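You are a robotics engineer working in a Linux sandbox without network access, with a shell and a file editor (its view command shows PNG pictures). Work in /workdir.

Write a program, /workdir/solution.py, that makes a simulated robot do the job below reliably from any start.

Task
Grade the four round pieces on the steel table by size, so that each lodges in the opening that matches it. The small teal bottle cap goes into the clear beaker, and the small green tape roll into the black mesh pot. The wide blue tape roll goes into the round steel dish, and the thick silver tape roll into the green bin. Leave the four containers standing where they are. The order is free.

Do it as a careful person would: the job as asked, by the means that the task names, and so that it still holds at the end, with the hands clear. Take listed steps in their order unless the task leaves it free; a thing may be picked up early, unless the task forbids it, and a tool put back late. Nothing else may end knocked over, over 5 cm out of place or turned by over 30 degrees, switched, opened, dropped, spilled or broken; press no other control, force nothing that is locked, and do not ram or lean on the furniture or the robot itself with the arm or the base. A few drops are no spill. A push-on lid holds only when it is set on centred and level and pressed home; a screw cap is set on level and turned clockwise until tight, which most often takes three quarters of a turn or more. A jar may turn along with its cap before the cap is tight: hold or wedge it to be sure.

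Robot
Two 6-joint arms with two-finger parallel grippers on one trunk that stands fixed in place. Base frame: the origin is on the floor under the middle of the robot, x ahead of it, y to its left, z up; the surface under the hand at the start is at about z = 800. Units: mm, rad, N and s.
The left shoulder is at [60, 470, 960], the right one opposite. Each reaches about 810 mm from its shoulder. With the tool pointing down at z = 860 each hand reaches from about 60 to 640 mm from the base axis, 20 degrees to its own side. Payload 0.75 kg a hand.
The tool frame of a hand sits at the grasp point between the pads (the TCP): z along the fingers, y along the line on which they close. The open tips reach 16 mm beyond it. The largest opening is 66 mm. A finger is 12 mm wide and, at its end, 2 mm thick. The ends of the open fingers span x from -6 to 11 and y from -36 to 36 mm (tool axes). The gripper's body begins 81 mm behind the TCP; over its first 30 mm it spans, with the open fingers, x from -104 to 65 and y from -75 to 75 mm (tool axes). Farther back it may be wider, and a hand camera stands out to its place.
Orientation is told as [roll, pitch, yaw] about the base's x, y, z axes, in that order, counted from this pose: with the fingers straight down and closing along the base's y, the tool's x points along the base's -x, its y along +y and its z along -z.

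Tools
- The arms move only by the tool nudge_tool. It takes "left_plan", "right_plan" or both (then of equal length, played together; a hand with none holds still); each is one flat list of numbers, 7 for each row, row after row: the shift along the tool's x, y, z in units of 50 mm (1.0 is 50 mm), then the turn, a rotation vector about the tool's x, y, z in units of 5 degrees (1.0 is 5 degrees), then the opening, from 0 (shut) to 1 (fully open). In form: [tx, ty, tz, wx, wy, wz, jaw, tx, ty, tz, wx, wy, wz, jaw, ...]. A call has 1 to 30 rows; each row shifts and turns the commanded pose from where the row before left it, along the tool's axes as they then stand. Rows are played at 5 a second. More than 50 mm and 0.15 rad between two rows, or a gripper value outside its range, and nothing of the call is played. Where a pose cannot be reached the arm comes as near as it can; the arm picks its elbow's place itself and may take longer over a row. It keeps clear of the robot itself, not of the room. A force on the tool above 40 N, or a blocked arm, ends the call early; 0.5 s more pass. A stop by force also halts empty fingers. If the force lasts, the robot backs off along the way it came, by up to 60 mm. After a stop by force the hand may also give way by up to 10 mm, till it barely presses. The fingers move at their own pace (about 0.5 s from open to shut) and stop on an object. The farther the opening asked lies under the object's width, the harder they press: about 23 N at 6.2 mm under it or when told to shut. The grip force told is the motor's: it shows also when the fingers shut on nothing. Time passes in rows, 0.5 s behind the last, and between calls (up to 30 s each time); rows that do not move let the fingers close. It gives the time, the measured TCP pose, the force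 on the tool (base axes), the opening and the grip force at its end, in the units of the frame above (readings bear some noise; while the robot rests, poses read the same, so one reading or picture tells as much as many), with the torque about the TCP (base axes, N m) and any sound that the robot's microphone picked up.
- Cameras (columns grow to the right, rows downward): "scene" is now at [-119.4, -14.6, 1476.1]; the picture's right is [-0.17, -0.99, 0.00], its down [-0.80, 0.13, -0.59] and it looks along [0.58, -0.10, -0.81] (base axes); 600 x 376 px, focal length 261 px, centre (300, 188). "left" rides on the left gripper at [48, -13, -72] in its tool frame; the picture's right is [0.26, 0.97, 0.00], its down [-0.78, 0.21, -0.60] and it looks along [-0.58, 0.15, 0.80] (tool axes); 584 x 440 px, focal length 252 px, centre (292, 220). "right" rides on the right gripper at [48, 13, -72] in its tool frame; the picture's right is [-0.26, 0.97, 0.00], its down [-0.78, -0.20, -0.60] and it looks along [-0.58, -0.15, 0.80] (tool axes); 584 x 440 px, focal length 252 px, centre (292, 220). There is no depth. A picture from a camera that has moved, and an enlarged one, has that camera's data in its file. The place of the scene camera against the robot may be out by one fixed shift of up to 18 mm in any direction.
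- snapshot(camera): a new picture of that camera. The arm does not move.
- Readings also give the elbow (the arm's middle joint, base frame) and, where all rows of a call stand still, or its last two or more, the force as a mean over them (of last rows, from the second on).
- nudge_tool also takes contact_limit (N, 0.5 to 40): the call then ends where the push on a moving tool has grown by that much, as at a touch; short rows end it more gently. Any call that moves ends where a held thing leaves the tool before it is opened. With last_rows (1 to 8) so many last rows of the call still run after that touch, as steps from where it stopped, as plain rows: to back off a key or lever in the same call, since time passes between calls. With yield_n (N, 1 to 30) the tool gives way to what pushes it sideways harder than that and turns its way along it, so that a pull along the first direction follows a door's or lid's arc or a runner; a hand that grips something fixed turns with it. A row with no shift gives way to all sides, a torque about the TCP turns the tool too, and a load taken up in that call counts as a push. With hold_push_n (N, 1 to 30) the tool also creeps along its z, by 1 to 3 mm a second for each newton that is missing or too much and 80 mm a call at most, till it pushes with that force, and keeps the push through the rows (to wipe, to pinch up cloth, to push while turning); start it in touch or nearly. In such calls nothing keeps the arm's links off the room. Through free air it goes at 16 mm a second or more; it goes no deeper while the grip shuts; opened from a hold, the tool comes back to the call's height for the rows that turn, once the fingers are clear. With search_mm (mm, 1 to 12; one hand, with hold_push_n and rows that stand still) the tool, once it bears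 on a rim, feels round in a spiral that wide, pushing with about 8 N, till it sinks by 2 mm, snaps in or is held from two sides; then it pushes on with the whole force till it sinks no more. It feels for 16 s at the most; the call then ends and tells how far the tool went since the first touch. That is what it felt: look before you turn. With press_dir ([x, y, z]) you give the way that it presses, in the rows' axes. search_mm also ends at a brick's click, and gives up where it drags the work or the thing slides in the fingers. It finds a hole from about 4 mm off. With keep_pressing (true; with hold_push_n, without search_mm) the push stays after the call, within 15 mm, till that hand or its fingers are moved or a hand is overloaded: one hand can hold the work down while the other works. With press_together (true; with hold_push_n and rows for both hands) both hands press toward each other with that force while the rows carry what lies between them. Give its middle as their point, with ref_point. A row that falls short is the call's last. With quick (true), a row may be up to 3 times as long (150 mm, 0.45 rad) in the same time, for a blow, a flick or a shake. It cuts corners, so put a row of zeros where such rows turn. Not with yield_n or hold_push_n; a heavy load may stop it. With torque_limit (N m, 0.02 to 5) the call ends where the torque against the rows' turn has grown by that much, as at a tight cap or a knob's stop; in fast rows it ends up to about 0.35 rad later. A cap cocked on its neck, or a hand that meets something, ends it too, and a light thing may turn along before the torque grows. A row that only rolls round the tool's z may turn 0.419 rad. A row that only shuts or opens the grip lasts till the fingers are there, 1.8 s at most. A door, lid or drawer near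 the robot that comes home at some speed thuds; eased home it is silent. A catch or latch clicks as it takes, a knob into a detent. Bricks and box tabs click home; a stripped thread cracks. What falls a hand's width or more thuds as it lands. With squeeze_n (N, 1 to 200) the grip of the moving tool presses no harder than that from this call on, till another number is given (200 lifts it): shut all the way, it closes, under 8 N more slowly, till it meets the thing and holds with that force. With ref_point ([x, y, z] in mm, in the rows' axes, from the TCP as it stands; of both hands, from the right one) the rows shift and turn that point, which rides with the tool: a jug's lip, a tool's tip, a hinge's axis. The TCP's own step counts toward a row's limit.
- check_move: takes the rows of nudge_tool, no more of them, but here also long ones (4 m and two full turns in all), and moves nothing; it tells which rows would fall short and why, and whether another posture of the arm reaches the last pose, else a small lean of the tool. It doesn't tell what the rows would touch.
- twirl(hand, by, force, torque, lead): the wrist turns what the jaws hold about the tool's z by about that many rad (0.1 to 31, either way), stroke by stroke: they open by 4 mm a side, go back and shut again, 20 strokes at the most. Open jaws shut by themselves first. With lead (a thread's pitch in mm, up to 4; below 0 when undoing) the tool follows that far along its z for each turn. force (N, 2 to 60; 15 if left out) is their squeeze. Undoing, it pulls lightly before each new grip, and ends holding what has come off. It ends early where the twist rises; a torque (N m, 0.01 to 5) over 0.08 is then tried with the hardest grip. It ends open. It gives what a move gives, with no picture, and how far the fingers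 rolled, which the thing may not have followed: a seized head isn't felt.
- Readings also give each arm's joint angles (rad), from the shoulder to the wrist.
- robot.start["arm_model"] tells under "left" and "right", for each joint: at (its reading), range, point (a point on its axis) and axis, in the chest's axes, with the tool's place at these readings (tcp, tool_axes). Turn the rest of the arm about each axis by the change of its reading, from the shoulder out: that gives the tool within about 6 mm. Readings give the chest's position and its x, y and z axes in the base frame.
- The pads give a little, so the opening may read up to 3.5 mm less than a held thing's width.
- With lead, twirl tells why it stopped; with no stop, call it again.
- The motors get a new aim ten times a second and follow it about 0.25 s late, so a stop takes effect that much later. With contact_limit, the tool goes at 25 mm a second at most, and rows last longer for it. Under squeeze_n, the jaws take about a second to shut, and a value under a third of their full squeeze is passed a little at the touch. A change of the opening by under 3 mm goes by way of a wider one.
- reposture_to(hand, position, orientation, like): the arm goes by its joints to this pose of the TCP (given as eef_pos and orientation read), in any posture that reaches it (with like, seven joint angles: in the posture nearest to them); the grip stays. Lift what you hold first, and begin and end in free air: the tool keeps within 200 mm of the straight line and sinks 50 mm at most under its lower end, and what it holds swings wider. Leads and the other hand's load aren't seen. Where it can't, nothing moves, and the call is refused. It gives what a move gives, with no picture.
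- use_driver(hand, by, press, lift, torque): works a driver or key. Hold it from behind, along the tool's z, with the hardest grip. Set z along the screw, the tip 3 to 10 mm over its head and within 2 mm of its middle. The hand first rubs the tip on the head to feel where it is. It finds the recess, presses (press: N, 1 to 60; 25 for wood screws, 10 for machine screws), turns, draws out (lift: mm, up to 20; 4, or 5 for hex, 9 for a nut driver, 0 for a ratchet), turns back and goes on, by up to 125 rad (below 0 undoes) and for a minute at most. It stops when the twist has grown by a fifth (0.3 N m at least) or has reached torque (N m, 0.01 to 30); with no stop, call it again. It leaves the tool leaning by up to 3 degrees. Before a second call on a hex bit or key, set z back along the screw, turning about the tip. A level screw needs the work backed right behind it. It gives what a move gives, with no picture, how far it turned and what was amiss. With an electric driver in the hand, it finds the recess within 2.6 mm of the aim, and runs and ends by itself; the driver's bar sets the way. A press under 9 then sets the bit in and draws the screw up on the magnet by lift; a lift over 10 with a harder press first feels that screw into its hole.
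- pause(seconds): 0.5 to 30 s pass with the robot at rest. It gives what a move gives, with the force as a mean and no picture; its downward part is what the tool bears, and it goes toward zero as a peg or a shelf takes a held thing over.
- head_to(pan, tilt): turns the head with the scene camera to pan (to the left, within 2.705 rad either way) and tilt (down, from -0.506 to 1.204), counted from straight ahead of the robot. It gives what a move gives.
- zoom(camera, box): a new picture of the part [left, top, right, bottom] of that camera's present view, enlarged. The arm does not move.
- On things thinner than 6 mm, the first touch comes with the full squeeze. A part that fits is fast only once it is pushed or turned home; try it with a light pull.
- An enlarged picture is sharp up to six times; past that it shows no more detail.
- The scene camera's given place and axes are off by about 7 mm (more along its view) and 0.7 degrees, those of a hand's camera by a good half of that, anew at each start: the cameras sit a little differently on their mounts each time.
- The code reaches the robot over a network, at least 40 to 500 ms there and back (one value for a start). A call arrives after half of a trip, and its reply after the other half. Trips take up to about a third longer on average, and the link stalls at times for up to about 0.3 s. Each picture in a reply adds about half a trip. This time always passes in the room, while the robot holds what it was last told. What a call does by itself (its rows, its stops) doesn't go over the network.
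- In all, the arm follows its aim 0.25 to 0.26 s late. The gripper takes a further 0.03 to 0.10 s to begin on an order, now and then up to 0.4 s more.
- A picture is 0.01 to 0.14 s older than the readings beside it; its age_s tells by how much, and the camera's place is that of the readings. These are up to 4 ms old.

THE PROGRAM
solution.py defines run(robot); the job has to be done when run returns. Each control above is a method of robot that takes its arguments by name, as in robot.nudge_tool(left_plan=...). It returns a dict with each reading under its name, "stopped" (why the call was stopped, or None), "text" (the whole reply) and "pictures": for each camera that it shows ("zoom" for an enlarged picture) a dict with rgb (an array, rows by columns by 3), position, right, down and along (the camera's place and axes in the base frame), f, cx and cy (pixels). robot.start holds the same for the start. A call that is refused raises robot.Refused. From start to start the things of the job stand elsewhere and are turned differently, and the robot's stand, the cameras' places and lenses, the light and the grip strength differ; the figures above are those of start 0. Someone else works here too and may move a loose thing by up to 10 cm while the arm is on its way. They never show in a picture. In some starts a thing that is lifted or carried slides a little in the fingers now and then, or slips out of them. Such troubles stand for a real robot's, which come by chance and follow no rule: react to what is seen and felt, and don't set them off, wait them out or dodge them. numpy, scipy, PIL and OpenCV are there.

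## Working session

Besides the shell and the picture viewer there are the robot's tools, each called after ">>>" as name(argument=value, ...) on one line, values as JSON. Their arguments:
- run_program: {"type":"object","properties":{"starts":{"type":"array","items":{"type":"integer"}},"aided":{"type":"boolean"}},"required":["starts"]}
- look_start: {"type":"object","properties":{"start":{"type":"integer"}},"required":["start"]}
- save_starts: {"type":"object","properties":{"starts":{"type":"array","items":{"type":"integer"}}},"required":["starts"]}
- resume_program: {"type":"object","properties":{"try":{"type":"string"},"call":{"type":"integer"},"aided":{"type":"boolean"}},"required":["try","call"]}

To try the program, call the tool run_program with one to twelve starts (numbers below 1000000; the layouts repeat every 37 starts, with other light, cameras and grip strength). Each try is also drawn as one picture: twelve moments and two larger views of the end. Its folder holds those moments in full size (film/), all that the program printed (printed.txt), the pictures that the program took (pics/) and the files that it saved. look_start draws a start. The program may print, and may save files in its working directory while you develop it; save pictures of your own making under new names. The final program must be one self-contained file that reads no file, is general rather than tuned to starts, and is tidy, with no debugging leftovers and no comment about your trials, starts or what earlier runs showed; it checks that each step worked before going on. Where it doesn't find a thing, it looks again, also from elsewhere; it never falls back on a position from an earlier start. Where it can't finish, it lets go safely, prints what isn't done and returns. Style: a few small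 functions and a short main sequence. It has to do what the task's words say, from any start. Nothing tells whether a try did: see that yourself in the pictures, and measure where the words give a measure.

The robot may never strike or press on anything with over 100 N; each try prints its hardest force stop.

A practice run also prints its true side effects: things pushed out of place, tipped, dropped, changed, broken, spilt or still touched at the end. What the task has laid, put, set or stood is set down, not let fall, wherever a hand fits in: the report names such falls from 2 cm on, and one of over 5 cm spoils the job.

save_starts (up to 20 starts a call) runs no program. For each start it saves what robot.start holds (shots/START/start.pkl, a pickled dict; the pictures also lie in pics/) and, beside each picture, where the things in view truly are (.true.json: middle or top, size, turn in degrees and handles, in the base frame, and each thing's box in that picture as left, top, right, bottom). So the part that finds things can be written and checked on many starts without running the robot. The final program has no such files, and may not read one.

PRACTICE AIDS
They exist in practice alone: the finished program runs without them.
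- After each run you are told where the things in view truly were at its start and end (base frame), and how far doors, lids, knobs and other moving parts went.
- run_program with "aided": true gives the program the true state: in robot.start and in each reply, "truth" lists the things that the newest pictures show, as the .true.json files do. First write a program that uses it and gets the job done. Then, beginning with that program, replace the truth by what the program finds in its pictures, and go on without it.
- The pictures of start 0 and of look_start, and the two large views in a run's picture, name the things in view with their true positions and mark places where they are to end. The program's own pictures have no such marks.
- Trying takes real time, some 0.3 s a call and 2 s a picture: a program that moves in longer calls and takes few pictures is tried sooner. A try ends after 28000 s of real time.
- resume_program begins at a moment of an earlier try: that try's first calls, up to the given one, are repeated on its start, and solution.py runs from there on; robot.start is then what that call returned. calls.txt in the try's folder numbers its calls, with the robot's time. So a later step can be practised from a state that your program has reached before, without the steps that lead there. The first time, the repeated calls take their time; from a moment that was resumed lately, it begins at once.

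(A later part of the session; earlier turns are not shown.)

View /tmp/a.png

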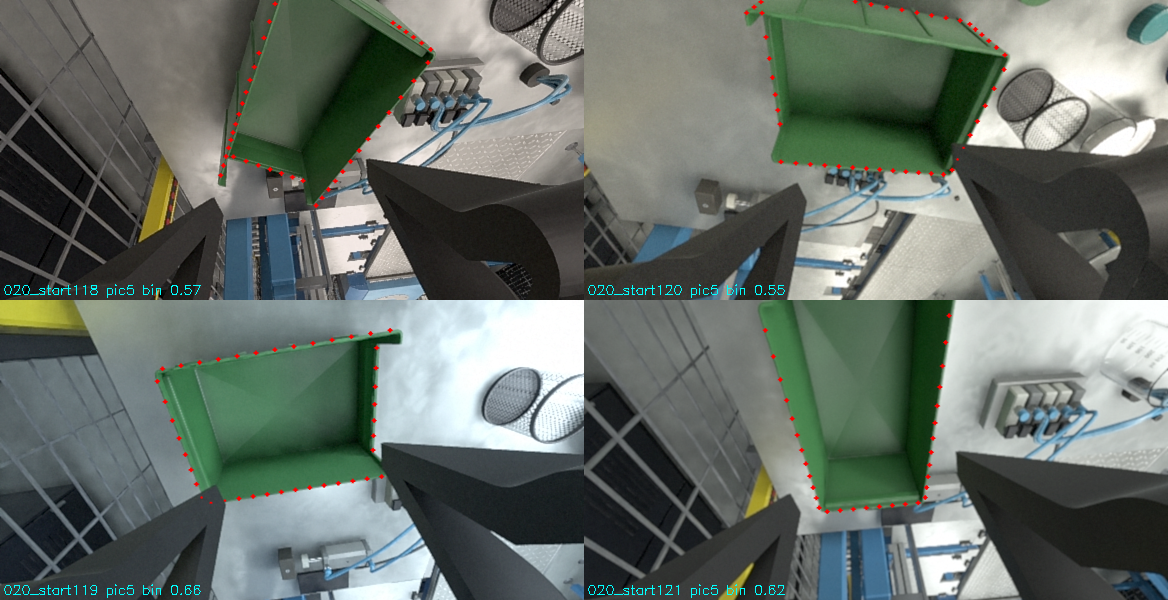

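```bash
cd /workdir; cat dev/build.sh; cat dev/tail.py; sed -n 1,450p dev/core.py
```

```text
#!/bin/bash
cat /workdir/dev/core.py /workdir/dev/tail.py > /workdir/solution.py


# ================= development logging (not part of the final program) =================
import pickle as _pk, time as _time, traceback as _tb
_LOG, _TXT, _STATE = [], [], dict(truth=None, pic=0, clock=0, calls=0)
_NAMES = dict(zip(['cap','beaker','green roll','pot','blue roll','dish','silver roll','bin'],['lid','lab beaker','insulating tape','pen pot','masking tape','steel parts dish','duct tape','green parts bin']))
def _say(*a): _TXT.append('%5.1f #%d ' % (_STATE['clock'], _STATE['calls']) + ' '.join(str(np.round(x, 1)) if isinstance(x, (np.ndarray, float, np.floating)) else str(x) for x in a))
def _true(name):
    t = [t for t in _STATE['truth'] or [] if t['name'] == _NAMES[name]]
    return t[0] if t else None
class _Proxy:
    def __init__(s, robot):
        s._r = robot; s.start = dict(robot.start); s.Refused = robot.Refused
        if 'left' not in (s.start.get('pictures') or {}):
            s.start['pictures'] = {c: s.snapshot(camera=c)['pictures'][c] for c in ('scene', 'left', 'right')}
            s.start.setdefault('arm_model', {'left': {'point': [[60.0, 470.0, -48.1], [60.0, 470.0, 0.0], [60.0, 470.0, 0.0], [102.2, 469.9, 302.9], [300.0, 469.5, 332.4], [398.9, 469.2, 347.1], [397.8, 469.4, 242.3]]}, 'right': {'point': [[60.0, -470.0, -48.0], [60.0, -470.0, 0.0], [60.0, -470.0, 0.0], [109.7, -451.0, 301.2], [293.8, -380.5, 335.0], [385.9, -345.2, 351.8], [384.9, -345.6, 247.1]]}}); s.start.setdefault('chest position', [0, 0, 960])
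    def __getattr__(s, k):
        def call(**kw):
            r = getattr(s._r, k)(**kw); _STATE['calls'] += 1
            _STATE['clock'] = r.get('clock', _STATE['clock'])
            if r.get('pictures'):
                _STATE['pic'] += 1; _STATE['truth'] = r.get('truth')
                for p in r['pictures'].values(): p['index'] = _STATE['pic']
            if k == 'nudge_tool':
                h = 'left' if 'left_plan' in kw else 'right'
                snd = [l for l in r['text'].split('\n') if 'sound' in l.lower() or 'heard' in l.lower()]
                _say('   nudge', h[0], len(kw[h + '_plan']) // 7, np.array(r[h + '_eef_pos']), np.degrees(r[h + '_orientation']), 'F', np.array(r[h + '_ft_force']), 'open', r[h + '_opening'], 'grip', r[h + '_finger_force'], r['stopped'] or '', *snd)
            return r
        return call
_init0 = View.__init__
def _init(s, picture):
    _init0(s, picture); s.index = picture.get('index', 0)
View.__init__ = _init
_fit0 = fit
def fit(view, edges, step, guess, span, turns=(0,), slack=(8, 8, 8, 0, 0, 0)):
    t0 = _time.process_time(); r = _fit0(view, edges, step, guess, span, turns, slack)
    name = next((n for n in SHAPES if SHAPES[n].edges is edges), 'fingers')
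    t = _true(name) if name in SHAPES else None
    _LOG.append(dict(name=name, index=view.index, big=view.f > 500, origin=view.origin.copy(), axes=view.axes.copy(), f=view.f, centre=view.centre, clear=cv2.imencode('.png', np.uint8(view.clear))[1], guess=tuple(guess), span=span, turns=turns, slack=slack, result=tuple(r), truth=_STATE['truth'], clock=_STATE['clock']))
    extra = ['vs true', r.position - np.r_[t['centre'][:2], t['foot_top_z'][1]]] if t else []
    _say(' fit', 'scene' if view.f > 500 else 'hand', 'pic%d' % view.index, name, 'score %.2f' % r.score, r.position, 'moved', r.position - guess.position if span[0] < 200 else '', *extra, '%.1fs' % (_time.process_time() - t0))
    return r
def _wrap(name):
    f = globals()[name]
    def g(*a, **k):
        _say(name, *[x for x in a if isinstance(x, str)])
        try: r = f(*a, **k)
        except Setback as e:
            _say('SETBACK', name, e); raise
        if name == 'plan_grasp' and r[1] is not None: _say('plan', a[0].side, r[0], 'lean', np.degrees(np.arccos(min(1, -r[2][2, 2]))))
        if name == 'first_sight': _say('shift', a[0].shift, 'skew', a[0].skew, 'mount', np.median(a[0].mount_errors, 0) if a[0].mount_errors else None)
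        if name == 'home_in':
            arm = a[0]; goal = r.position + a[4](); _say('homed', a[1], 'goal', goal, 'off', goal - arm.position)
            if arm.load and _true(arm.load) and _true(a[1]):
                c = placed(-SHAPES[arm.load].height / 2 * UP, arm.grip); believed = arm.position + arm.rotation @ c - r.position
                true = np.subtract(_true(arm.load)['centre'], [*_true(a[1])['centre'][:2], _true(a[1])['foot_top_z'][1]])
                _say('CHECK', a[1], 'grip', arm.grip.position, 'want', (goal + a[3] @ c - r.position), 'believed', believed, 'ERROR', true - believed)
        return r
    globals()[name] = g
for _n in ('survey', 'first_sight', 'plan_grasp', 'home_in', 'pick', 'place', 'tip_over', 'carry', 'let_go', 'put_back', 'look_for'): _wrap(_n)
_run0 = run
def run(robot):
    t0 = _time.time()
    try: _run0(_Proxy(robot))
    except Exception:
        _say(_tb.format_exc()); print(_tb.format_exc()[-600:])
    finally:
        print('clock %.0f real %.0f calls %d' % (_STATE['clock'], _time.time() - t0, _STATE['calls']))
        open('log.txt', 'w').write('\n'.join(_TXT) + '\n'); _pk.dump(_LOG, open('log.pkl', 'wb'))
"""Sorts the four round pieces on the table into their containers.

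Things are found by fitting models of their edges to pictures: all over the table with the scene camera, then with a
hand camera while the hand comes down. Hand poses are chosen on a height map of the table. Lengths are in mm. The
origin of a thing is the middle of its top.
"""
from collections import namedtuple
from contextlib import suppress

import cv2
import numpy as np
from scipy.optimize import minimize
from scipy.spatial.transform import Rotation

TABLE = 800.0
TABLE_MIDDLE = np.array([490.0, -100.0])
TABLE_SPAN, INNER_SPAN = (300, 530), (180, 370)  # from the middle: as far as things may be, and well inside the edges
FENCE = -530.0  # the fence on the right is beyond this y, and beyond all things
CRUISE = 965.0  # a hand whose lowest point is at this height clears all things
CLEARANCE = 30.0  # of a carried piece over what stands on its way
FULL_OPENING = 66.0
WRIST = 200.0  # from the TCP back to the wrist's middle
BLOCKED_FORCE = 15.0
PARTLY = 0.7  # the share of its least score that a half hidden thing has to show
TRIES = 5
UP = np.array([0.0, 0.0, 1.0])
FINGERS_DOWN = np.diag([-1.0, 1.0, -1.0])
SIGHT_LINE = np.array([-0.27, 0.0, 0.963])  # from a hand's camera past the fingers, in tool axes

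Pose = namedtuple("Pose", "position rotation score", defaults=[0.0])
Edge = namedtuple("Edge", "points tangents face other look")
Shape = namedtuple("Shape", "outline height hollow edges step least_score")
Job = namedtuple("Job", "container grip_radius grip_width grip_depth")

JOBS = {
    "silver roll": Job("bin", 48, 19, 22),
    "blue roll": Job("dish", 47, 17.5, 16),
    "green roll": Job("pot", 24.3, 14, 13),
    "cap": Job("beaker", 0, 39, 15),
}


class Setback(Exception):
    """A step did not work out; the table has to be looked over again."""


class Missing(Exception):
    """Neither the scene camera nor the hands find a thing."""


# ---------------------------------------------------------------- geometry

def turn(degrees):
    return Rotation.from_rotvec(np.radians(degrees)).as_matrix()


def turn_of(rotation):
    return np.degrees(Rotation.from_matrix(rotation).as_rotvec())


def hand_rotation(yaw, lean, toward):
    """Fingers down and turned by yaw, then leaned so that they point toward that bearing (degrees)."""
    return turn(lean * turn(toward * UP) @ [0, -1, 0]) @ turn(yaw * UP) @ FINGERS_DOWN


def placed(points, pose):
    return pose.position + points @ pose.rotation.T


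def at_height(position, z):
    return np.array([*position[:2], z])


def circle(radius, z=0.0, count=48):
    angle = np.arange(count) * 2 * np.pi / count
    return np.c_[radius * np.cos(angle), radius * np.sin(angle), np.full(count, z)]


def rectangle(x, y, z):
    return np.array([(x, y, z), (-x, y, z), (-x, -y, z), (x, -y, z)], float)


def lattice(*axes):
    return np.stack(np.meshgrid(*axes), -1).reshape(-1, len(axes))


# ---------------------------------------------------------------- models of the things and the hand

# How an edge looks. Colours are steps in log(red / green) and log(blue / green), from outside to inside.
LINE, GREY, DARK, TEAL = ("line", 0), ("grey", 0), ("dark", 0), ("teal", 0)
GREEN, BLUE = ("colour", (-0.52, -0.48)), ("colour", (-0.24, 0.45))
CORE_ON_SILVER, CORE_ON_GREEN, CORE_ON_BLUE = ("colour", (0.12, -0.18)), ("colour", (0.64, 0.3)), ("colour", (0.36, -0.63))


def ring(radius, z, look, face=(0, 0), other=(0, 0), count=48):
    """A round edge that shows where just one of its two faces does; these are given as (outward, upward)."""
    out = circle(1, 0, count)
    normals = [a * out + b * UP for a, b in (face, other)]
    return Edge(circle(radius, z, count), np.cross(UP, out) * (face[1] * other[0] or 1), *normals, look)


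def straight(start, end, face, other, look, spacing):
    """A straight edge that shows where just one of its two faces does; these are given by their normals."""
    run = np.subtract(end, start)
    count = int(np.linalg.norm(run) / spacing)
    points = start + (np.arange(count)[:, None] + 0.5) / count * run
    tangent = run * np.sign(run @ np.cross(face, other))
    return Edge(points, *(np.tile(vector, (count, 1)) for vector in (tangent, face, other)), look)


def joined(*edges):
    return Edge(*(np.concatenate(part) for part in list(zip(*edges))[:4]), edges[0].look)


def cylinder(radius, top, foot, look, side=1):
    """The outline of a cylinder, or with side -1 of a hole."""
    return joined(ring(radius, top, look, (0, 1), (side, 0), 32), ring(radius, foot, look, (0, -1), (side, 0), 32))


def flanks(radius, height):
    facets, ridges = circle(1, 0, 20), circle(radius, 0, 40)[1::2]
    return joined(*(straight(point, point - height * UP, face, other, LINE, 14)
                    for point, face, other in zip(ridges, facets, np.roll(facets, -1, 0))))


def bin_edges():
    back, front = (0, 1, -0.03), (0, -1, -0.06)
    edges = [((-74, 116, 0), (74, 116, 0), UP, back), ((-69, 112.5, -125), (69, 112.5, -125), -UP, back),
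             ((-71, -120, -61.5), (71, -120, -61.5), UP, front), ((-69, -112.5, -125), (69, -112.5, -125), -UP, front)]
    for s in (-1, 1):
        side, top_back, top_front = (s, 0, -0.04), (74 * s, 116, 0), (74 * s, -120, 0)
        foot_back, foot_front = (69 * s, 112.5, -125), (69 * s, -112.5, -125)
        edges += [(top_back, top_front, UP, side), (foot_back, foot_front, -UP, side),
                  (top_back, foot_back, back, side), (top_front, foot_front, front, side)]
    return joined(*(straight(*edge, GREEN, 18) for edge in edges))


# In the order of searching: what is found is left out of the picture for the fainter things after it.
SHAPES = {
    "blue roll": Shape(circle(56), 25, [], [cylinder(56, 0, -25, BLUE), ring(41, 0, CORE_ON_BLUE, (0, 1))], 3, 0.4),
    "silver roll": Shape(circle(57.5), 48, [], [cylinder(57.5, 0, -48, GREY), ring(41, 0, CORE_ON_SILVER, (0, 1))], 3, 0.62),
    "green roll": Shape(circle(31, 0, 28), 19, [], [cylinder(31, 0, -19, GREEN), ring(20.6, 0, CORE_ON_GREEN, (0, 1))], 3, 0.4),
    "cap": Shape(circle(19.7, 0, 20), 24, [], [cylinder(19.5, -2, -24, TEAL), cylinder(19.5, -2, -24, LINE)], 3, 0.52),
    "bin": Shape(rectangle(75, 120, 0), 125, [rectangle(67, 110, -120)], [bin_edges()], 9, 0.4),
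    "dish": Shape(circle(74), 42, [circle(r, z) for r, z in ((72, -10), (68, -20), (63, -28))],
                  [joined(ring(73.3, -0.5, LINE, count=64), ring(63, -30, LINE, (-1, 0.3)), ring(64, -31, LINE, (1, -0.3)))],
                  2.5, 0.5),
    "pot": Shape(circle(41), 98, [circle(37, -93)],
                 [cylinder(40, -0.5, -8, DARK), cylinder(40, -0.5, -8, LINE), cylinder(37.3, -1.2, -6.3, DARK, -1),
                  ring(39.5, -97, LINE, (0, -1), (1, 0), 32)], 2.5, 0.45),
    "beaker": Shape(circle(36), 94, [circle(32, -90)],
                    [ring(34.6, 0, ("dark line", 1.3)), ring(34.6, 0, LINE), flanks(34.6, 94)], 2, 0.45),
}


def is_wide(name):
    return name in JOBS and JOBS[name].grip_radius > 40


def hull(name):
    shape = SHAPES[name]
    return np.vstack([shape.outline, shape.outline - shape.height * UP])


def middle(name, pose):
    return placed(-SHAPES[name].height / 2 * UP, pose)


def is_on_edge(pose):
    return pose.rotation[2, 2] < 0.7


def finger(opening, side, backs):
    """The corners of a finger's cross-sections so far back from its tip, in tool axes."""
    corners = []
    for back in backs:
        inner, outer = opening / 2 + 0.085 * back, opening / 2 + min(1.56 + 0.43 * back, 26)
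        near, far = 8.9 + 0.2 * back, -0.8 - 0.33 * back
        corners += [(x, side * y, 16 - back) for x, y in ((near, outer), (near, inner), (far, inner), (far, outer))]
    return np.array(corners)


def finger_edges(opening):
    edges = []
    for side in (-1, 1):
        tip, root = finger(opening, side, [0]), finger(opening, side, [40])
        edges += [(tip[0], root[0], (1, 0, 0), (0, side, 0.4)), (tip[2], root[2], (0, -side, 0), (-1, 0, 0.3)),
                  (tip[0], tip[2], (0, -side, 0), UP)]
    return [joined(*(straight(*edge, DARK, 2) for edge in edges))]


def fingers(opening):
    return np.vstack([finger(opening, side, range(0, 61, 3)) for side in (-1, 1)])


def hand_body(sign):
    """Points on the fingers' roots, their rail, the camera, the housing and the wrist, in tool axes."""
    return np.vstack([lattice([-30, 0, 27], [-36, 0, 36], [-50]),
                      lattice(np.linspace(-40, 25, 4), np.linspace(-77, 77, 9), [-78, -105]),
                      lattice([35, 62], -13 * sign + np.array([-13, 13]), [-70, -100]),
                      lattice([-120, -95, -67], [-22, 0, 22], [-88]), circle(45, -WRIST, 8)])


# ---------------------------------------------------------------- seeing

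class View:
    """A picture with its camera: brightness and colour in logs, the way its edges run, and which parts count."""

    def __init__(self, picture):
        red, green, blue = np.moveaxis(np.log(picture["rgb"].astype(np.float32) + 10), 2, 0)
        self.shades = np.dstack([(red + green + blue) / 3, red - green, blue - green])
        self.shades -= np.median(self.shades[::4, ::4], (0, 1))
        smooth = cv2.GaussianBlur(self.shades[..., 0], (0, 0), 0.6)
        across, down = cv2.Sobel(smooth, -1, 1, 0), cv2.Sobel(smooth, -1, 0, 1)
        energy = cv2.GaussianBlur(across ** 2 + down ** 2, (0, 0), 1.5)
        self.grain = np.dstack([across ** 2 - down ** 2, 2 * across * down]) / (energy + 3 * np.median(energy) + 1e-6)[..., None]
        self.clear, self.layers = np.ones_like(red), {}
        self.origin = np.array(picture["position"], float)
        self.axes = np.array([picture["right"], picture["down"], picture["along"]], float)
        self.f = float(picture["f"])
        self.centre = np.array([picture["cx"], picture["cy"]], np.float32) - 0.5

    def area(self, points):
        """The part of the picture within the outline of these points."""
        area, local = np.zeros_like(self.clear), (points - self.origin) @ self.axes.T
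        if local[:, 2].max() > 5:
            outline = cv2.convexHull(np.int32(self.centre + self.f * local[:, :2] / np.maximum(local[:, 2:], 5)))
            cv2.fillConvexPoly(area, outline, 1)
        return area

    def hide(self, area):
        self.clear, self.layers = self.clear * (1 - cv2.dilate(area, np.ones((5, 5)))), {}

    def hide_thing(self, name, pose):
        """Leaves a thing out of the picture, but not what shows through a roll."""
        bore = max(JOBS[name].grip_radius - JOBS[name].grip_width / 2, 0) if name in JOBS else 0
        top, foot = (self.area(placed(circle(bore, z), pose)) for z in (0, -SHAPES[name].height))
        self.hide(self.area(placed(hull(name), pose)) * (1 - top * foot))

    def blur_for(self, step, position):
        """The blur in pixels that suits a search in such steps at that place; prepares the layers with it."""
        blur = round(max(0.9, 0.4 * step * self.f / np.linalg.norm(position - self.origin)), 1)
        if blur not in self.layers:
            self.layers[blur] = [np.dstack([cv2.GaussianBlur(layer, (0, 0), blur), self.clear]) for layer in (self.shades, self.grain)]
        return float(blur)


def evidence(look, layers, u, v, du, dv, reach):
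    """How strongly an edge of that look shows at (u, v) across (du, dv), and whether these spots are in view."""
    kind, value = look
    shades, grain = layers
    if kind in ("line", "grey"):
        on = cv2.remap(grain, u, v, cv2.INTER_LINEAR)
        strength = on[..., 0] * (du * du - dv * dv) + on[..., 1] * 2 * du * dv
        if kind == "grey":
            strength *= np.clip(2 + 5 * cv2.remap(shades, u + reach * du, v + reach * dv, cv2.INTER_LINEAR)[..., 1], 0, 1)
        return strength, on[..., 2] > 0.9
    inside, outside = (cv2.remap(shades, u + k * du, v + k * dv, cv2.INTER_LINEAR) for k in (reach, -reach))
    step = inside - outside
    if kind == "colour":
        red, blue = np.float32(value / np.dot(value, value))
        along = step[..., 1] * red + step[..., 2] * blue
        strength = (along - abs(step[..., 1] * blue - step[..., 2] * red)) * (along < 2.2)
    elif kind == "teal":
        inner, outer = (np.maximum(-side[..., 1] - abs(side[..., 2]), 0) for side in (inside, outside))
        strength = 1.5 * inner / (1 + 5 * outer) - 1.5 * outer
    elif kind == "dark":
        strength = -step[..., 0]
    else:
        strength = 2 * (np.minimum(inside[..., 0], outside[..., 0]) - cv2.remap(shades, u, v, cv2.INTER_LINEAR)[..., 0])
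    strength = np.maximum(strength, 0)
    return strength / (strength + 0.3), np.minimum(inside[..., 3], outside[..., 3]) > 0.9


def match(view, blur, edges, positions, rotation):
    """How well the picture shows these edges at each of the positions, from 0 to about 1."""
    places = np.float32((positions - view.origin) @ view.axes.T)
    total = seen = wanted = 0
    for edge in edges:
        points, tangents, face, other = (np.float32(part @ (view.axes @ rotation).T) for part in edge[:4])
        side = np.float32(places @ face.T + (points * face).sum(1) <= 0) - (places @ other.T + (points * other).sum(1) < 0)
        depth = np.maximum(places[:, 2:] + points[:, 2], 5)
        x, y = (places[:, :1] + points[:, 0]) / depth, (places[:, 1:2] + points[:, 1]) / depth
        du, dv = tangents[:, 1] - y * tangents[:, 2], x * tangents[:, 2] - tangents[:, 0]
        unit = side / np.sqrt(du * du + dv * dv + 1e-9)
        reach = 2 * blur + (edge.look[1] / 2 * view.f / depth if edge.look[0] == "dark line" else 0)
        u, v = view.centre[0] + view.f * x, view.centre[1] + view.f * y
        strength, clear = evidence(edge.look, view.layers[blur], u, v, du * unit, dv * unit, reach)
        total += (abs(side) * clear * strength).sum(1)
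        seen += (abs(side) * clear).sum(1)
        wanted += abs(side).sum(1)
    return total / (0.75 * seen + 0.25 * wanted + 1)


def refine(view, edges, step, start, slack):
    """The best pose near the start. Slack is the likely shift, and turn in degrees about the thing's own axes."""
    free = np.diag(slack)[np.flatnonzero(slack)]
    amounts, ways = np.zeros(len(free)), np.eye(len(free))
    ways[2, :3] = 2 * (start.position - view.origin) / np.linalg.norm(start.position - view.origin)

    def moved(amounts):
        change = amounts @ free
        return start.position + change[:3], start.rotation @ turn(change[3:])

    def cost(amounts):
        position, rotation = moved(amounts)
        return 0.005 * amounts @ amounts - match(view, blur, edges, position[None], rotation)[0]

    for size in (step, step / 3):
        blur = view.blur_for(size, start.position)
        simplex = amounts + np.vstack([np.zeros(len(free)), ways * size / 8])
        result = minimize(cost, amounts, method="Nelder-Mead", options=dict(initial_simplex=simplex, xatol=0.01, fatol=1e-3))
        amounts = result.x
    return Pose(*moved(amounts), -result.fun)


def fit(view, edges, step, guess, span, yaws=(0,), slack=(8, 8, 8, 0, 0, 0)):
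    """The best pose for the edges within span of the guess: a grid search with these yaws, then refining."""
    def merit(scores, positions):
        return scores - 0.05 * ((positions - guess.position) ** 2).sum(-1) / max(span) ** 2

    xs, ys, zs = (np.arange(-(reach // size), reach // size + 1) * size for reach, size in zip(span, (step, step, 1.5 * step)))
    blur, starts = view.blur_for(step, guess.position), []
    for yaw, z in lattice(yaws, zs):
        positions, rotation = guess.position + lattice(xs, ys, [z]), turn(yaw * UP) @ guess.rotation
        for part in np.array_split(positions, len(positions) // 2000 + 1):
            merits = merit(match(view, blur, edges, part, rotation), part)
            starts.append(Pose(part[merits.argmax()], rotation, merits.max()))
    starts.sort(key=lambda pose: -pose.score)
    return max((refine(view, edges, step, start, slack) for start in starts[:4]), key=lambda pose: merit(pose.score, pose.position))


def locate(view, name, guess, span, any_turn=False, tilt=0, sink=8, share=1.0):
    """Where the thing is near the guess, or None if less than this share of its usual least score shows there."""
    shape = SHAPES[name]
    yaws = [0] if name != "bin" else np.arange(0, 360, 7.5) if any_turn else [-5, 0, 5]
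    pose = fit(view, shape.edges, shape.step, guess, span, yaws, (8, 8, sink, tilt, tilt, 5 * (name == "bin")))
    return pose if pose.score > share * shape.least_score else None


def locate_on_edge(view, piece, guess, span):
    """Where a piece stands on its edge, as it may after a fall, or None."""
    shape = SHAPES[piece]
    guess = Pose(guess.position + (shape.outline.max() - shape.height) * UP, turn([90, 0, 0]))
    pose = fit(view, shape.edges, 2 * shape.step, guess, (*span, 0), range(0, 360, 15), (8, 8, 8, 8, 8, 0))
    return pose if pose.score > max(shape.least_score, 0.5) + 0.03 else None


def locate_any_way_up(view, name, guess, span, **options):
    flat = locate(view, name, guess, span, **options)
    on_edge = name in JOBS and locate_on_edge(view, name, guess, (54, 54))
    return on_edge if on_edge and (not flat or on_edge.score > flat.score + 0.1) else flat


def standing(name, xy, rotation=np.eye(3)):
    return Pose(at_height(xy, TABLE + SHAPES[name].height), rotation)


def scene_view(robot):
    """The middle of the scene camera's view, put together from four enlarged pictures."""
    whole = robot.start["pictures"]["scene"]
    height, width = np.array(whole["rgb"].shape[:2]) * whole["f"] / 900
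    tiles = [[robot.zoom(camera="scene", box=[left, top, left + width, top + height])["pictures"]["zoom"]
              for left in (whole["cx"] - width, whole["cx"])] for top in (whole["cy"] - height, whole["cy"])]
    return View(dict(tiles[0][0], rgb=np.vstack([np.hstack([tile["rgb"] for tile in row]) for row in tiles])))


def on_table(view, name, guess, span):
    """Where the thing stands on the table by the scene camera, or None."""
    pose = locate(view, name, guess, (*span, 0), any_turn=True)
    if pose is None:
        return None
    view.hide_thing(name, pose)
    ray = pose.position - view.origin
    return pose._replace(position=view.origin + ray * (guess.position[2] - view.origin[2]) / ray[2])


def survey(robot):
    view = scene_view(robot)
    found = {name: on_table(view, name, standing(name, TABLE_MIDDLE), TABLE_SPAN) for name in SHAPES}
    return {name: pose for name, pose in found.items() if pose}


# ---------------------------------------------------------------- an arm

class Arm:
    """One arm. Its joints are soft and have play, so every move goes by the measured pose till the hand is there."""

    def __init__(self, robot, side):
        self.robot, self.side, self.sign = robot, side, 1 if side == "left" else -1
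        self.shoulder = np.add(robot.start["chest position"], robot.start["arm_model"][side]["point"][1])
        self.body = hand_body(self.sign)
        self.skew, self.skew_weight = np.zeros(3), np.full(3, 0.1)  # from the hand's turn as read to its turn as seen
        self.shift = np.zeros(3)  # from where the scene camera puts a thing to where this hand finds it
        self.senses = np.zeros(3)  # the ways in which the base, shoulder and elbow joints last turned
        self.mount_errors = []  # from where the camera sees the fingers to where they are read, in tool axes
        self.jaw, self.load, self.grip, self.taken_from = FULL_OPENING, None, None, None
        self.read(robot.start)
        camera = View(robot.start["pictures"][side])
        self.camera = Pose((camera.origin - self.position) @ self.rotation, camera.axes @ self.rotation)

    @property
    def wrist(self):
        return self.position - WRIST * self.rotation[:, 2]

    @property
    def heading(self):
        return turn(self.bearing(self.position - WRIST * self.read_rotation[:, 2]) * UP)

    @property
    def level(self):
        return turn(self.heading @ self.skew)

    @property
    def rotation(self):
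        return self.level @ self.read_rotation

    def straighten(self, error, weight):
        """Takes a seen error of the hand's turn into a running mean, which turns along with the arm."""
        self.skew_weight = np.minimum(self.skew_weight, 1) + weight
        self.skew = np.clip(self.skew + weight / self.skew_weight * (turn_of(error) @ self.heading), -5, 5)

    def read(self, reply):
        self.position = np.array(reply[self.side + "_eef_pos"], float)
        self.read_rotation = Rotation.from_euler("xyz", reply[self.side + "_orientation"]).as_matrix() @ FINGERS_DOWN
        self.elbow, self.opening = reply[self.side + "_elbow"], reply[self.side + "_opening"]
        self.blocked = bool(reply.get("stopped")) or reply[self.side + "_ft_force"][2] > BLOCKED_FORCE

    def send(self, rows):
        plan = [float(value) for row in rows for value in (*row, self.jaw / FULL_OPENING)]
        self.read(self.robot.nudge_tool(**{self.side + "_plan": plan}))
        if self.load and self.opening < JOBS[self.load].grip_width / 2:
            lost, self.load = self.load, None
            raise Setback(f"the {lost} slipped out of the fingers")

    def levers(self, point):
        """The axes of the base, shoulder and elbow joints, and how a point moves as each of them turns."""
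        axes = self.heading.T[[2, 1, 1]]
        return axes, np.cross(axes, point - np.array([self.shoulder, self.shoulder, self.elbow]))

    def note_senses(self, wrist_way, least):
        """Notes which way the joints turn that go by at least this angle (rad) as the wrist goes that way."""
        turns = np.linalg.solve(self.levers(self.wrist)[1].T, wrist_way)
        self.senses = np.where(abs(turns) > least, np.sign(turns), self.senses)

    def take_up(self, wrist_way):
        """A row that takes up the play of the joints that are to turn back. The shoulder's grows with the reach."""
        before, reach = self.senses, np.linalg.norm(self.position - self.shoulder) / 1000
        self.note_senses(wrist_way, 0.003)
        angles = (self.senses - before) * (0.003, 0.009 + 0.017 * reach, 0.009)
```

```bash
cd /workdir; sed -n 450,950p dev/core.py
```

```text
        angles = (self.senses - before) * (0.003, 0.009 + 0.017 * reach, 0.009)
        axes, ways = self.levers(self.position)
        return *(angles @ ways @ self.read_rotation / 50), *(np.degrees(angles) @ axes @ self.read_rotation / 5)

    def nudge(self, position, rotation, row_length):
        way, twist = position - self.position, turn_of(self.rotation.T @ rotation)
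        wrist_way = position - WRIST * rotation[:, 2] - self.wrist
        count = int(min(29, max(np.linalg.norm(way) / row_length, np.linalg.norm(twist) / 6.5) + 1))
        rows = [(*(way @ self.read_rotation @ turn(twist * row / count) / 50 / count), *(twist / 5 / count))
                for row in range(count)]
        self.send([self.take_up(wrist_way), *rows])
        self.note_senses(wrist_way, 0.05)

    def move(self, position, rotation):
        for _ in range(4):
            distance = np.linalg.norm(position - self.position)
            if distance < 6 and np.allclose(rotation, self.rotation, atol=0.03):
                break
            self.nudge(position, rotation, 15 if self.load else 35)
            if self.blocked or np.linalg.norm(position - self.position) > 25 + distance / 2:
                raise Setback(f"the {self.side} hand was stopped on its way")

    def lower(self, position, rotation, step):
        """Comes down to the position in steps, stops where something is in the way, and tells how much is left."""
        stalls = 0
        while True:
            before = self.position[2]
            self.nudge(at_height(position, max(position[2], before - step)), rotation, step / 2)
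            stalls += self.position[2] > before - 1.5
            if self.blocked or stalls == 2 or self.position[2] < position[2] + 2:
                return self.position[2] - position[2]

    def set_jaw(self, opening):
        self.jaw = opening
        self.send(np.zeros((3, 6)))

    def tips(self):
        """Points on the fingers and their load, in tool axes."""
        return np.vstack([fingers(self.opening), *([placed(hull(self.load), self.grip)] if self.load else [])])

    def cruise_height(self, rotation):
        return CRUISE - (np.vstack([self.tips(), self.body]) @ rotation[2]).min()

    def rise(self, ceiling=np.inf):
        height = min(ceiling, self.cruise_height(self.rotation))
        if self.position[2] < height - 10:
            self.move(at_height(self.position, height), self.rotation)

    def move_over(self, position, rotation, ceiling=np.inf):
        """Goes up and then across to above the position, at the cruising height or a lower ceiling."""
        self.rise(ceiling)
        self.move(at_height(position, min(ceiling, self.cruise_height(rotation))), rotation)

    def park(self):
        self.rise()
        self.jaw = FULL_OPENING
        self.move(np.array([220, 400 * self.sign, 1120]), FINGERS_DOWN)

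    def bearing(self, position):
        return np.degrees(np.arctan2(*(position - self.shoulder)[1::-1]))

    def strain(self, positions, rotations):
        """A cost for poses near full stretch; endless beyond it and where the wrist would have to flip."""
        axis = rotations[..., 2]
        wrist = positions - WRIST * axis - self.shoulder
        distance, flat = np.linalg.norm(wrist, axis=-1), np.linalg.norm(wrist[..., :2], axis=-1)
        forearm = np.arctan2(wrist[..., 2], flat) - np.arccos(np.minimum(distance / 606, 1))
        bend = (axis * wrist)[..., :2].sum(-1) / flat * np.sin(forearm) - axis[..., 2] * np.cos(forearm)
        return np.where((distance < 586) & (bend > 0.25), 0.5 * np.maximum(distance - 560, 0), np.inf)

    def look(self):
        """A picture from this hand with the fingers and their load left out; notes how the load sits in them."""
        view = View(self.robot.snapshot(camera=self.side)["pictures"][self.side])
        self.read_rotation = view.axes.T @ self.camera.rotation
        self.position = view.origin - self.read_rotation @ self.camera.position
        tool = Pose(self.position, self.rotation)
        view.axes, view.origin = view.axes @ self.level.T, placed(self.camera.position, tool)
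        if not self.load and self.opening > 40:
            seen = fit(view, finger_edges(self.opening), 1.5, tool, (12, 12, 12))
            if seen.score > 0.45:
                self.mount_errors.append((tool.position - seen.position) @ tool.rotation)
        if self.mount_errors:
            view.origin += tool.rotation @ np.median(self.mount_errors, 0)
        for side in (-1, 1):
            view.hide(view.area(placed(finger(self.opening, side, [0, 57, 68]), tool)))
        if self.load:
            guess = Pose(placed(self.grip.position, tool), tool.rotation @ self.grip.rotation)
            seen = locate(view, self.load, guess, (9, 9, 9), tilt=8, share=PARTLY) or guess
            self.grip = Pose((seen.position - tool.position) @ tool.rotation, tool.rotation.T @ seen.rotation)
            view.hide_thing(self.load, seen)
        return view


# ---------------------------------------------------------------- choosing hand poses

class HeightMap:
    """The heights on the table, cell by square millimetre, with every thing grown sideways and upward."""
    CORNER, SIZE = np.array([-200, -1000]), (1300, 1800)

    def __init__(self, things, left_out, sideways, upward):
        heights = np.full(self.SIZE, TABLE, np.float32)
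        fence = min(FENCE, *(placed(SHAPES[name].outline, pose)[:, 1].min() - 25 for name, pose in things.items()))
        heights[:, :int(fence - self.CORNER[1])] = 2 * TABLE
        for name in sorted(things.keys() - {left_out}, key=JOBS.__contains__):
            for outline in (SHAPES[name].outline, *SHAPES[name].hollow):
                points = placed(outline, things[name])
                cv2.fillConvexPoly(heights, self.cells(points)[:, ::-1].copy(), points[:, 2].max() + upward)
        disc = np.hypot(*np.mgrid[-15:16, -15:16]) <= sideways
        self.heights = cv2.dilate(heights, np.uint8(disc))

    def cells(self, points):
        return np.int32(np.round(points[:, :2] - self.CORNER))

    def lowest(self, positions, points):
        """How low these points, given from the TCP, can come straight down with the TCP over each position."""
        stride = np.array([self.SIZE[1], 1])
        index = (self.cells(positions) @ stride)[:, None] + np.int32(np.round(points[:, :2])) @ stride
        return (self.heights.take(index, mode="clip") - points[:, 2]).max(1)


def release_opening(piece):
    """Wide enough that the piece cannot jam between the fingers as it tips."""
    job = JOBS[piece]
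    return np.hypot(job.grip_width, job.grip_depth) + 4


def plan_release(arm, piece, grip, things, maps):
    """The cost, the place of the piece in its container's axes and the hand's rotation for the shortest fall."""
    job, container = JOBS[piece], things[JOBS[piece].container]
    floor = SHAPES[job.container].hollow[-1]
    room = floor[:, :2].max(0) - SHAPES[piece].outline[:, 0].max()
    spots = lattice(np.linspace(-1, 1, 7), np.linspace(-1, 1, 7))
    centre = middle(piece, grip)
    near = np.vstack([placed(hull(piece), grip), fingers(release_opening(piece))])
    rest = container.position[2] + floor[0, 2] + SHAPES[piece].height / 2
    targets = placed(np.c_[spots * room, np.zeros(len(spots))], container)
    bearing = arm.bearing(container.position + arm.shift)
    best = (np.inf, None, None)
    for yaw, lean, toward in lattice(range(-90, 91, 15), range(0, 61, 5), range(-40, 41, 20)):
        rotation = hand_rotation(bearing + yaw, lean, bearing + toward)
        tilt = np.degrees(np.arccos(np.clip((rotation @ grip.rotation)[2, 2], -1, 1)))
        if tilt > 45 or (lean == 0 and toward != 0):
            continue
        positions = targets - rotation @ centre
        positions[:, 2] = CRUISE - (near @ rotation[2]).min()
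        cost = arm.strain(positions + arm.shift * (1, 1, 0), rotation)
        if np.isinf(cost).all():
            continue
        positions[:, 2] = np.maximum(maps[0].lowest(positions, near @ rotation.T), maps[1].lowest(positions, arm.body @ rotation.T))
        centres = positions + rotation @ centre
        cost += centres[:, 2] - rest + 4 * (spots ** 2).sum(1) + 0.03 * abs(yaw) + 0.03 * abs(toward) + 0.1 * tilt
        cost[centres[:, 2] > container.position[2] + 15] = np.inf
        if cost.min() < best[0]:
            best = (cost.min(), centres[cost.argmin()] - container.position, rotation)
    return best


def grip_pose(arm, piece, lean):
    """The piece in tool axes as the leaning fingers take it: across its middle, or by its wall beside the camera."""
    job, rotation = JOBS[piece], hand_rotation(0, lean, 0).T
    return Pose(np.array([4, arm.sign * job.grip_radius, 11]) + (job.grip_depth - 5) * rotation[:, 2], rotation)


def pick_opening(piece):
    return min(JOBS[piece].grip_width + 28, FULL_OPENING)


def height_maps(things, piece):
    """A tight map for the fingers and their load, and a roomy one for the rest of the hand."""
    return HeightMap(things, piece, 3.5, 0), HeightMap(things, piece, 13, 6)


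def plan_grasp(arm, piece, things):
    """The grip and the hand's rotation that keep clear of the neighbours and suit the container best."""
    maps, top = height_maps(things, piece), things[piece].position
    bearing = arm.bearing(top + arm.shift)
    hand = np.vstack([fingers(pick_opening(piece)), arm.body])
    best = (np.inf, None, None)
    for lean in range(0, 46, 5):
        grip, options = grip_pose(arm, piece, lean), []
        for yaw in range(-105, 106, 15):
            rotation = hand_rotation(bearing + yaw, lean, bearing + yaw)
            position = top - rotation @ grip.position
            above = at_height(position, arm.cruise_height(rotation) + SHAPES[piece].height - JOBS[piece].grip_depth)
            tight, roomy = (max(0, heights.lowest(position[None], hand @ rotation.T)[0] - position[2]) for heights in maps)
            strain = arm.strain(np.array([position, above]) + arm.shift * (1, 1, 0), rotation).max()
            options.append((strain + 20 * tight + roomy + 0.05 * abs(yaw) + 0.3 * lean, rotation))
        cost, rotation = min(options, key=lambda option: option[0])
        if cost < best[0]:
            cost += plan_release(arm, piece, grip, things, maps)[0]
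        if cost < best[0]:
            best = (cost, grip, rotation)
    return best


# ---------------------------------------------------------------- steps

def view_from_above(arm, target, distance):
    """A picture from where the hand's camera sees the target past the fingers, or None if that is out of reach."""
    bearing, options = arm.bearing(target), []
    for lean in range(0, 51, 5):
        rotation = hand_rotation(bearing, lean, bearing)
        nearest, way = target - rotation @ arm.camera.position, -rotation @ SIGHT_LINE
        position = nearest + way * max(distance, (arm.cruise_height(rotation) - nearest[2]) / way[2])
        options.append((arm.strain(position, rotation) + 0.2 * lean, position, rotation))
    cost, position, rotation = min(options, key=lambda option: option[0])
    if np.isinf(cost):
        return None
    arm.rise()
    arm.move(position, rotation)
    return arm.look()


def first_sight(arm, name, things):
    """Finds a thing with the hand's camera. All but the small pieces also show how far the hand is askew."""
    guess = things[name]._replace(position=things[name].position + arm.shift)
    view = view_from_above(arm, guess.position, max(160, 2.4 * SHAPES[name].outline.max()))
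    shows_tilt = name not in JOBS or is_wide(name)
    seen = view and locate_any_way_up(view, name, guess, (48, 48, 24), tilt=5 * shows_tilt)
    if not seen:
        arm.shift = np.zeros(3)
        raise Setback(f"the {arm.side} hand does not find the {name} where it was seen")
    if is_on_edge(seen):
        return seen
    level = arm.level
    arm.straighten(guess.rotation @ seen.rotation.T, np.array([shows_tilt, shows_tilt, name == "bin"], float))
    righting = arm.level @ level.T
    seen = Pose(arm.position + righting @ (seen.position - arm.position), righting @ seen.rotation)
    arm.shift = seen.position - things[name].position
    return seen


def sight_again(arm, name, seen, span):
    """A closer look, or None. Past a wide roll too little shows to tell the height and tilt by."""
    depth, tilt, sink = (0, 0, 2) if is_wide(arm.load) else (span / 2, 3, 8)
    return locate(arm.look(), name, seen, (span, span, depth), tilt=tilt, sink=sink, share=PARTLY)


def check_unmoved(robot, name, things):
    """Asks the scene camera, for when the load hides the container from the hand's."""
    now = on_table(scene_view(robot), name, things[name], (110, 110))
    if now and np.linalg.norm(now.position - things[name].position) > 30:
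        raise Setback(f"the {name} has been moved")


def home_in(arm, name, seen, rotation, offset):
    """Comes down to just over a thing, looking on the way. Offset gives the goal of the TCP from the thing's origin."""
    for gap in (CLEARANCE, 12, 8, 8, 8):
        height = seen.position[2] + gap - (arm.tips() @ rotation[2]).min()
        if arm.lower(at_height(seen.position + offset(), height), rotation, 40) > 8:
            raise Setback(f"something is in the way over the {name}")
        again = sight_again(arm, name, seen, 21 if gap == CLEARANCE else 12)
        if not again and not is_wide(arm.load):
            raise Setback(f"the {name} is no longer under the hand")
        seen = again or seen
        if gap < CLEARANCE and np.linalg.norm((seen.position + offset() - arm.position)[:2]) < 2.5:
            break
    return seen


def tip_over(arm, piece, seen, things):
    """Lays a piece that stands on its edge flat, by a push near its top toward the side with more room."""
    radius, half = SHAPES[piece].outline.max(), SHAPES[piece].height / 2
    centre, bearing = middle(piece, seen), arm.bearing(seen.position)
    hand, heights, options = np.vstack([fingers(0), arm.body]), height_maps(things, piece)[0], []
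    for sense, lean in lattice([-1, 1], [0, 15, 30]):
        way, rotation = sense * at_height(seen.rotation[:, 2], 0), hand_rotation(bearing, lean, bearing)
        stroke = centre + 0.6 * radius * UP - 16 * rotation[:, 2] + np.outer([-half - 32, half], way)
        landing = centre + (half + radius) * way - arm.shift
        crowding = heights.lowest(landing[None], circle(radius))[0] - TABLE
        overlap = (heights.lowest(stroke - arm.shift, hand @ rotation.T) - stroke[:, 2]).clip(0).max()
        outside = (abs(landing[:2] - TABLE_MIDDLE) - INNER_SPAN).clip(0).sum()
        options.append((crowding + 20 * overlap + 3 * outside + arm.strain(stroke, rotation).max() + 0.3 * lean, stroke, rotation))
    cost, (start, end), rotation = min(options, key=lambda option: option[0])
    if cost > 200:
        raise Setback(f"there is no room to lay the {piece} flat")
    arm.jaw = 0
    arm.move_over(start, rotation)
    arm.lower(start, rotation, 24)
    arm.nudge(end, rotation, 6)


def pick(arm, piece, seen, things):
    cost, grip, rotation = plan_grasp(arm, piece, things)
    if np.isinf(cost):
        raise Setback(f"the {arm.side} hand cannot take the {piece} to its container")
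    arm.jaw, offset = pick_opening(piece), -rotation @ grip.position
    arm.move_over(seen.position + offset, rotation)
    seen = home_in(arm, piece, seen, rotation, lambda: offset)
    if arm.lower(seen.position + offset, rotation, 12) > 6:
        raise Setback(f"the fingers did not get down to the {piece}")
    arm.set_jaw(0)
    if abs(arm.opening - JOBS[piece].grip_width) > 5:
        arm.set_jaw(pick_opening(piece))
        raise Setback(f"the fingers missed the {piece}")
    arm.load, arm.grip, arm.taken_from = piece, grip, Pose(arm.position, rotation)


def carry(arm, position, rotation, heights):
    """Takes the load over to a position, lifted no higher than it takes to clear what stands on the way."""
    hand, twist = np.vstack([arm.tips(), arm.body]), turn_of(arm.rotation.T @ rotation)
    swath = arm.position - arm.shift + circle(12, 0, 6)
    lowest = max(heights.lowest(swath + part * (position - arm.position), hand @ (arm.rotation @ turn(part * twist)).T).max()
                 for part in np.linspace(0, 1, 20))
    arm.move_over(position, rotation, lowest + arm.shift[2] + CLEARANCE - 6)


def let_go(arm):
    """Opens the fingers. A small piece may stay hanging on one, so they shut again to feel whether it has gone."""
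    piece, arm.load = arm.load, None
    for attempt in range(4):
        arm.set_jaw(release_opening(piece))
        if is_wide(piece):
            return
        if attempt:
            arm.nudge(arm.position - 6 * arm.rotation[:, 2], arm.rotation, 6)
        arm.set_jaw(0)
        if arm.opening < 5:
            return
    arm.load = piece
    raise Setback(f"the {piece} did not leave the fingers")


def put_back(arm):
    position, rotation, _ = arm.taken_from
    arm.move_over(position, rotation)
    arm.lower(position, rotation, 12)
    piece, arm.load = arm.load, None
    arm.set_jaw(pick_opening(piece))


def place(arm, seen, things):
    piece, name = arm.load, JOBS[arm.load].container

    def offset():
        return spot - rotation @ middle(piece, arm.grip)

    maps = height_maps(things, piece)
    cost, spot, rotation = plan_release(arm, piece, arm.grip, things, maps)
    if np.isinf(cost):
        raise Setback(f"the {arm.side} hand cannot reach into the {name}")
    carry(arm, seen.position + offset(), rotation, maps[1])
    seen = home_in(arm, name, seen, rotation, offset)
    if is_wide(piece):
        check_unmoved(arm.robot, name, things)
    if arm.lower(seen.position + offset(), rotation, 12) > 12:
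        raise Setback(f"the {piece} did not go down into the {name}")
    if not is_wide(piece) and not sight_again(arm, name, seen, 9):
        check_unmoved(arm.robot, name, things)
    let_go(arm)


def places_to_look(robot, name, things):
    """A piece's container, the last known place, where a piece seems to stand on its edge, then the whole table."""
    if name in JOBS:
        yield things[JOBS[name].container].position
    if name in things:
        yield things[name].position
    if name in JOBS:
        view = scene_view(robot)
        for other in things.keys() - {name}:
            view.hide_thing(other, things[other])
        on_edge = locate_on_edge(view, name, standing(name, TABLE_MIDDLE), TABLE_SPAN)
        if on_edge and on_edge.position[1] > FENCE:
            yield on_edge.position
    yield from lattice([360, 580], [-450, -200, 50, 280])


def look_for(robot, arms, name, things):
    """Looks for a thing with the hand cameras, place by place, and tells where it stands as the scene camera would."""
    for spot in places_to_look(robot, name, things):
        arm = min(arms, key=lambda arm: np.linalg.norm(spot[:2] - arm.shoulder[:2]))
        guess = Pose(standing(name, spot).position + arm.shift, np.eye(3))
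        view = view_from_above(arm, guess.position, 280)
        seen = view and locate_any_way_up(view, name, guess, (150, 150, 18), any_turn=True)
        arm.park()
        if seen:
            return standing(name, middle(name, seen) - arm.shift, seen.rotation if name == "bin" else np.eye(3))
    raise Missing(f"the {name} is nowhere to be seen")


def is_sorted(robot, arms, piece, things, fresh):
    """Whether the piece lies in its container. What the last survey missed of the two is looked for by hand."""
    container = JOBS[piece].container
    for name in (container, piece):
        if name not in fresh:
            things[name] = look_for(robot, arms, name, things)
    offset = (things[piece].position - things[container].position) @ things[container].rotation
    return (abs(offset[:2]) < SHAPES[container].outline[:, :2].max(0) - 12).all()


def carry_over(arms, piece, things):
    arm = min(arms, key=lambda arm: plan_grasp(arm, piece, things)[0])
    container = first_sight(arm, JOBS[piece].container, things)
    seen = first_sight(arm, piece, things)
    if is_on_edge(seen):
        tip_over(arm, piece, seen, things)
    else:
        pick(arm, piece, seen, things)
        place(arm, container, things)


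def clear_away(arm):
    if arm.load:
        put_back(arm)
    arm.park()


def look_over(robot, arms, things):
    """Clears the view, notes where the things are now, and tells which were seen."""
    for arm in arms:
        clear_away(arm)
    fresh = survey(robot)
    things.update(fresh)
    return fresh


def sort_piece(robot, arms, piece, things, fresh):
    """Works on a piece till it is seen in its container. Gives the survey that showed it there, or None."""
    for attempt in range(TRIES + 1):
        try:
            fresh = fresh or look_over(robot, arms, things)
            if is_sorted(robot, arms, piece, things, fresh):
                return fresh
            if attempt < TRIES:
                carry_over(arms, piece, things)
        except (Setback, robot.Refused) as setback:
            print(f"Setback: {setback}.")
        except Missing as missing:
            print(f"Giving up: {missing}.")
            break
        fresh = None
    print(f"Not done: the {piece} is not in the {JOBS[piece].container}.")
    for arm in arms:
        with suppress(Setback, robot.Refused):
            clear_away(arm)
    return None


def run(robot):
    arms = [Arm(robot, side) for side in ("left", "right")]
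    robot.head_to(pan=-0.15, tilt=0.85)
    things, fresh = {}, None
    for piece in JOBS:
        fresh = sort_piece(robot, arms, piece, things, fresh)
```

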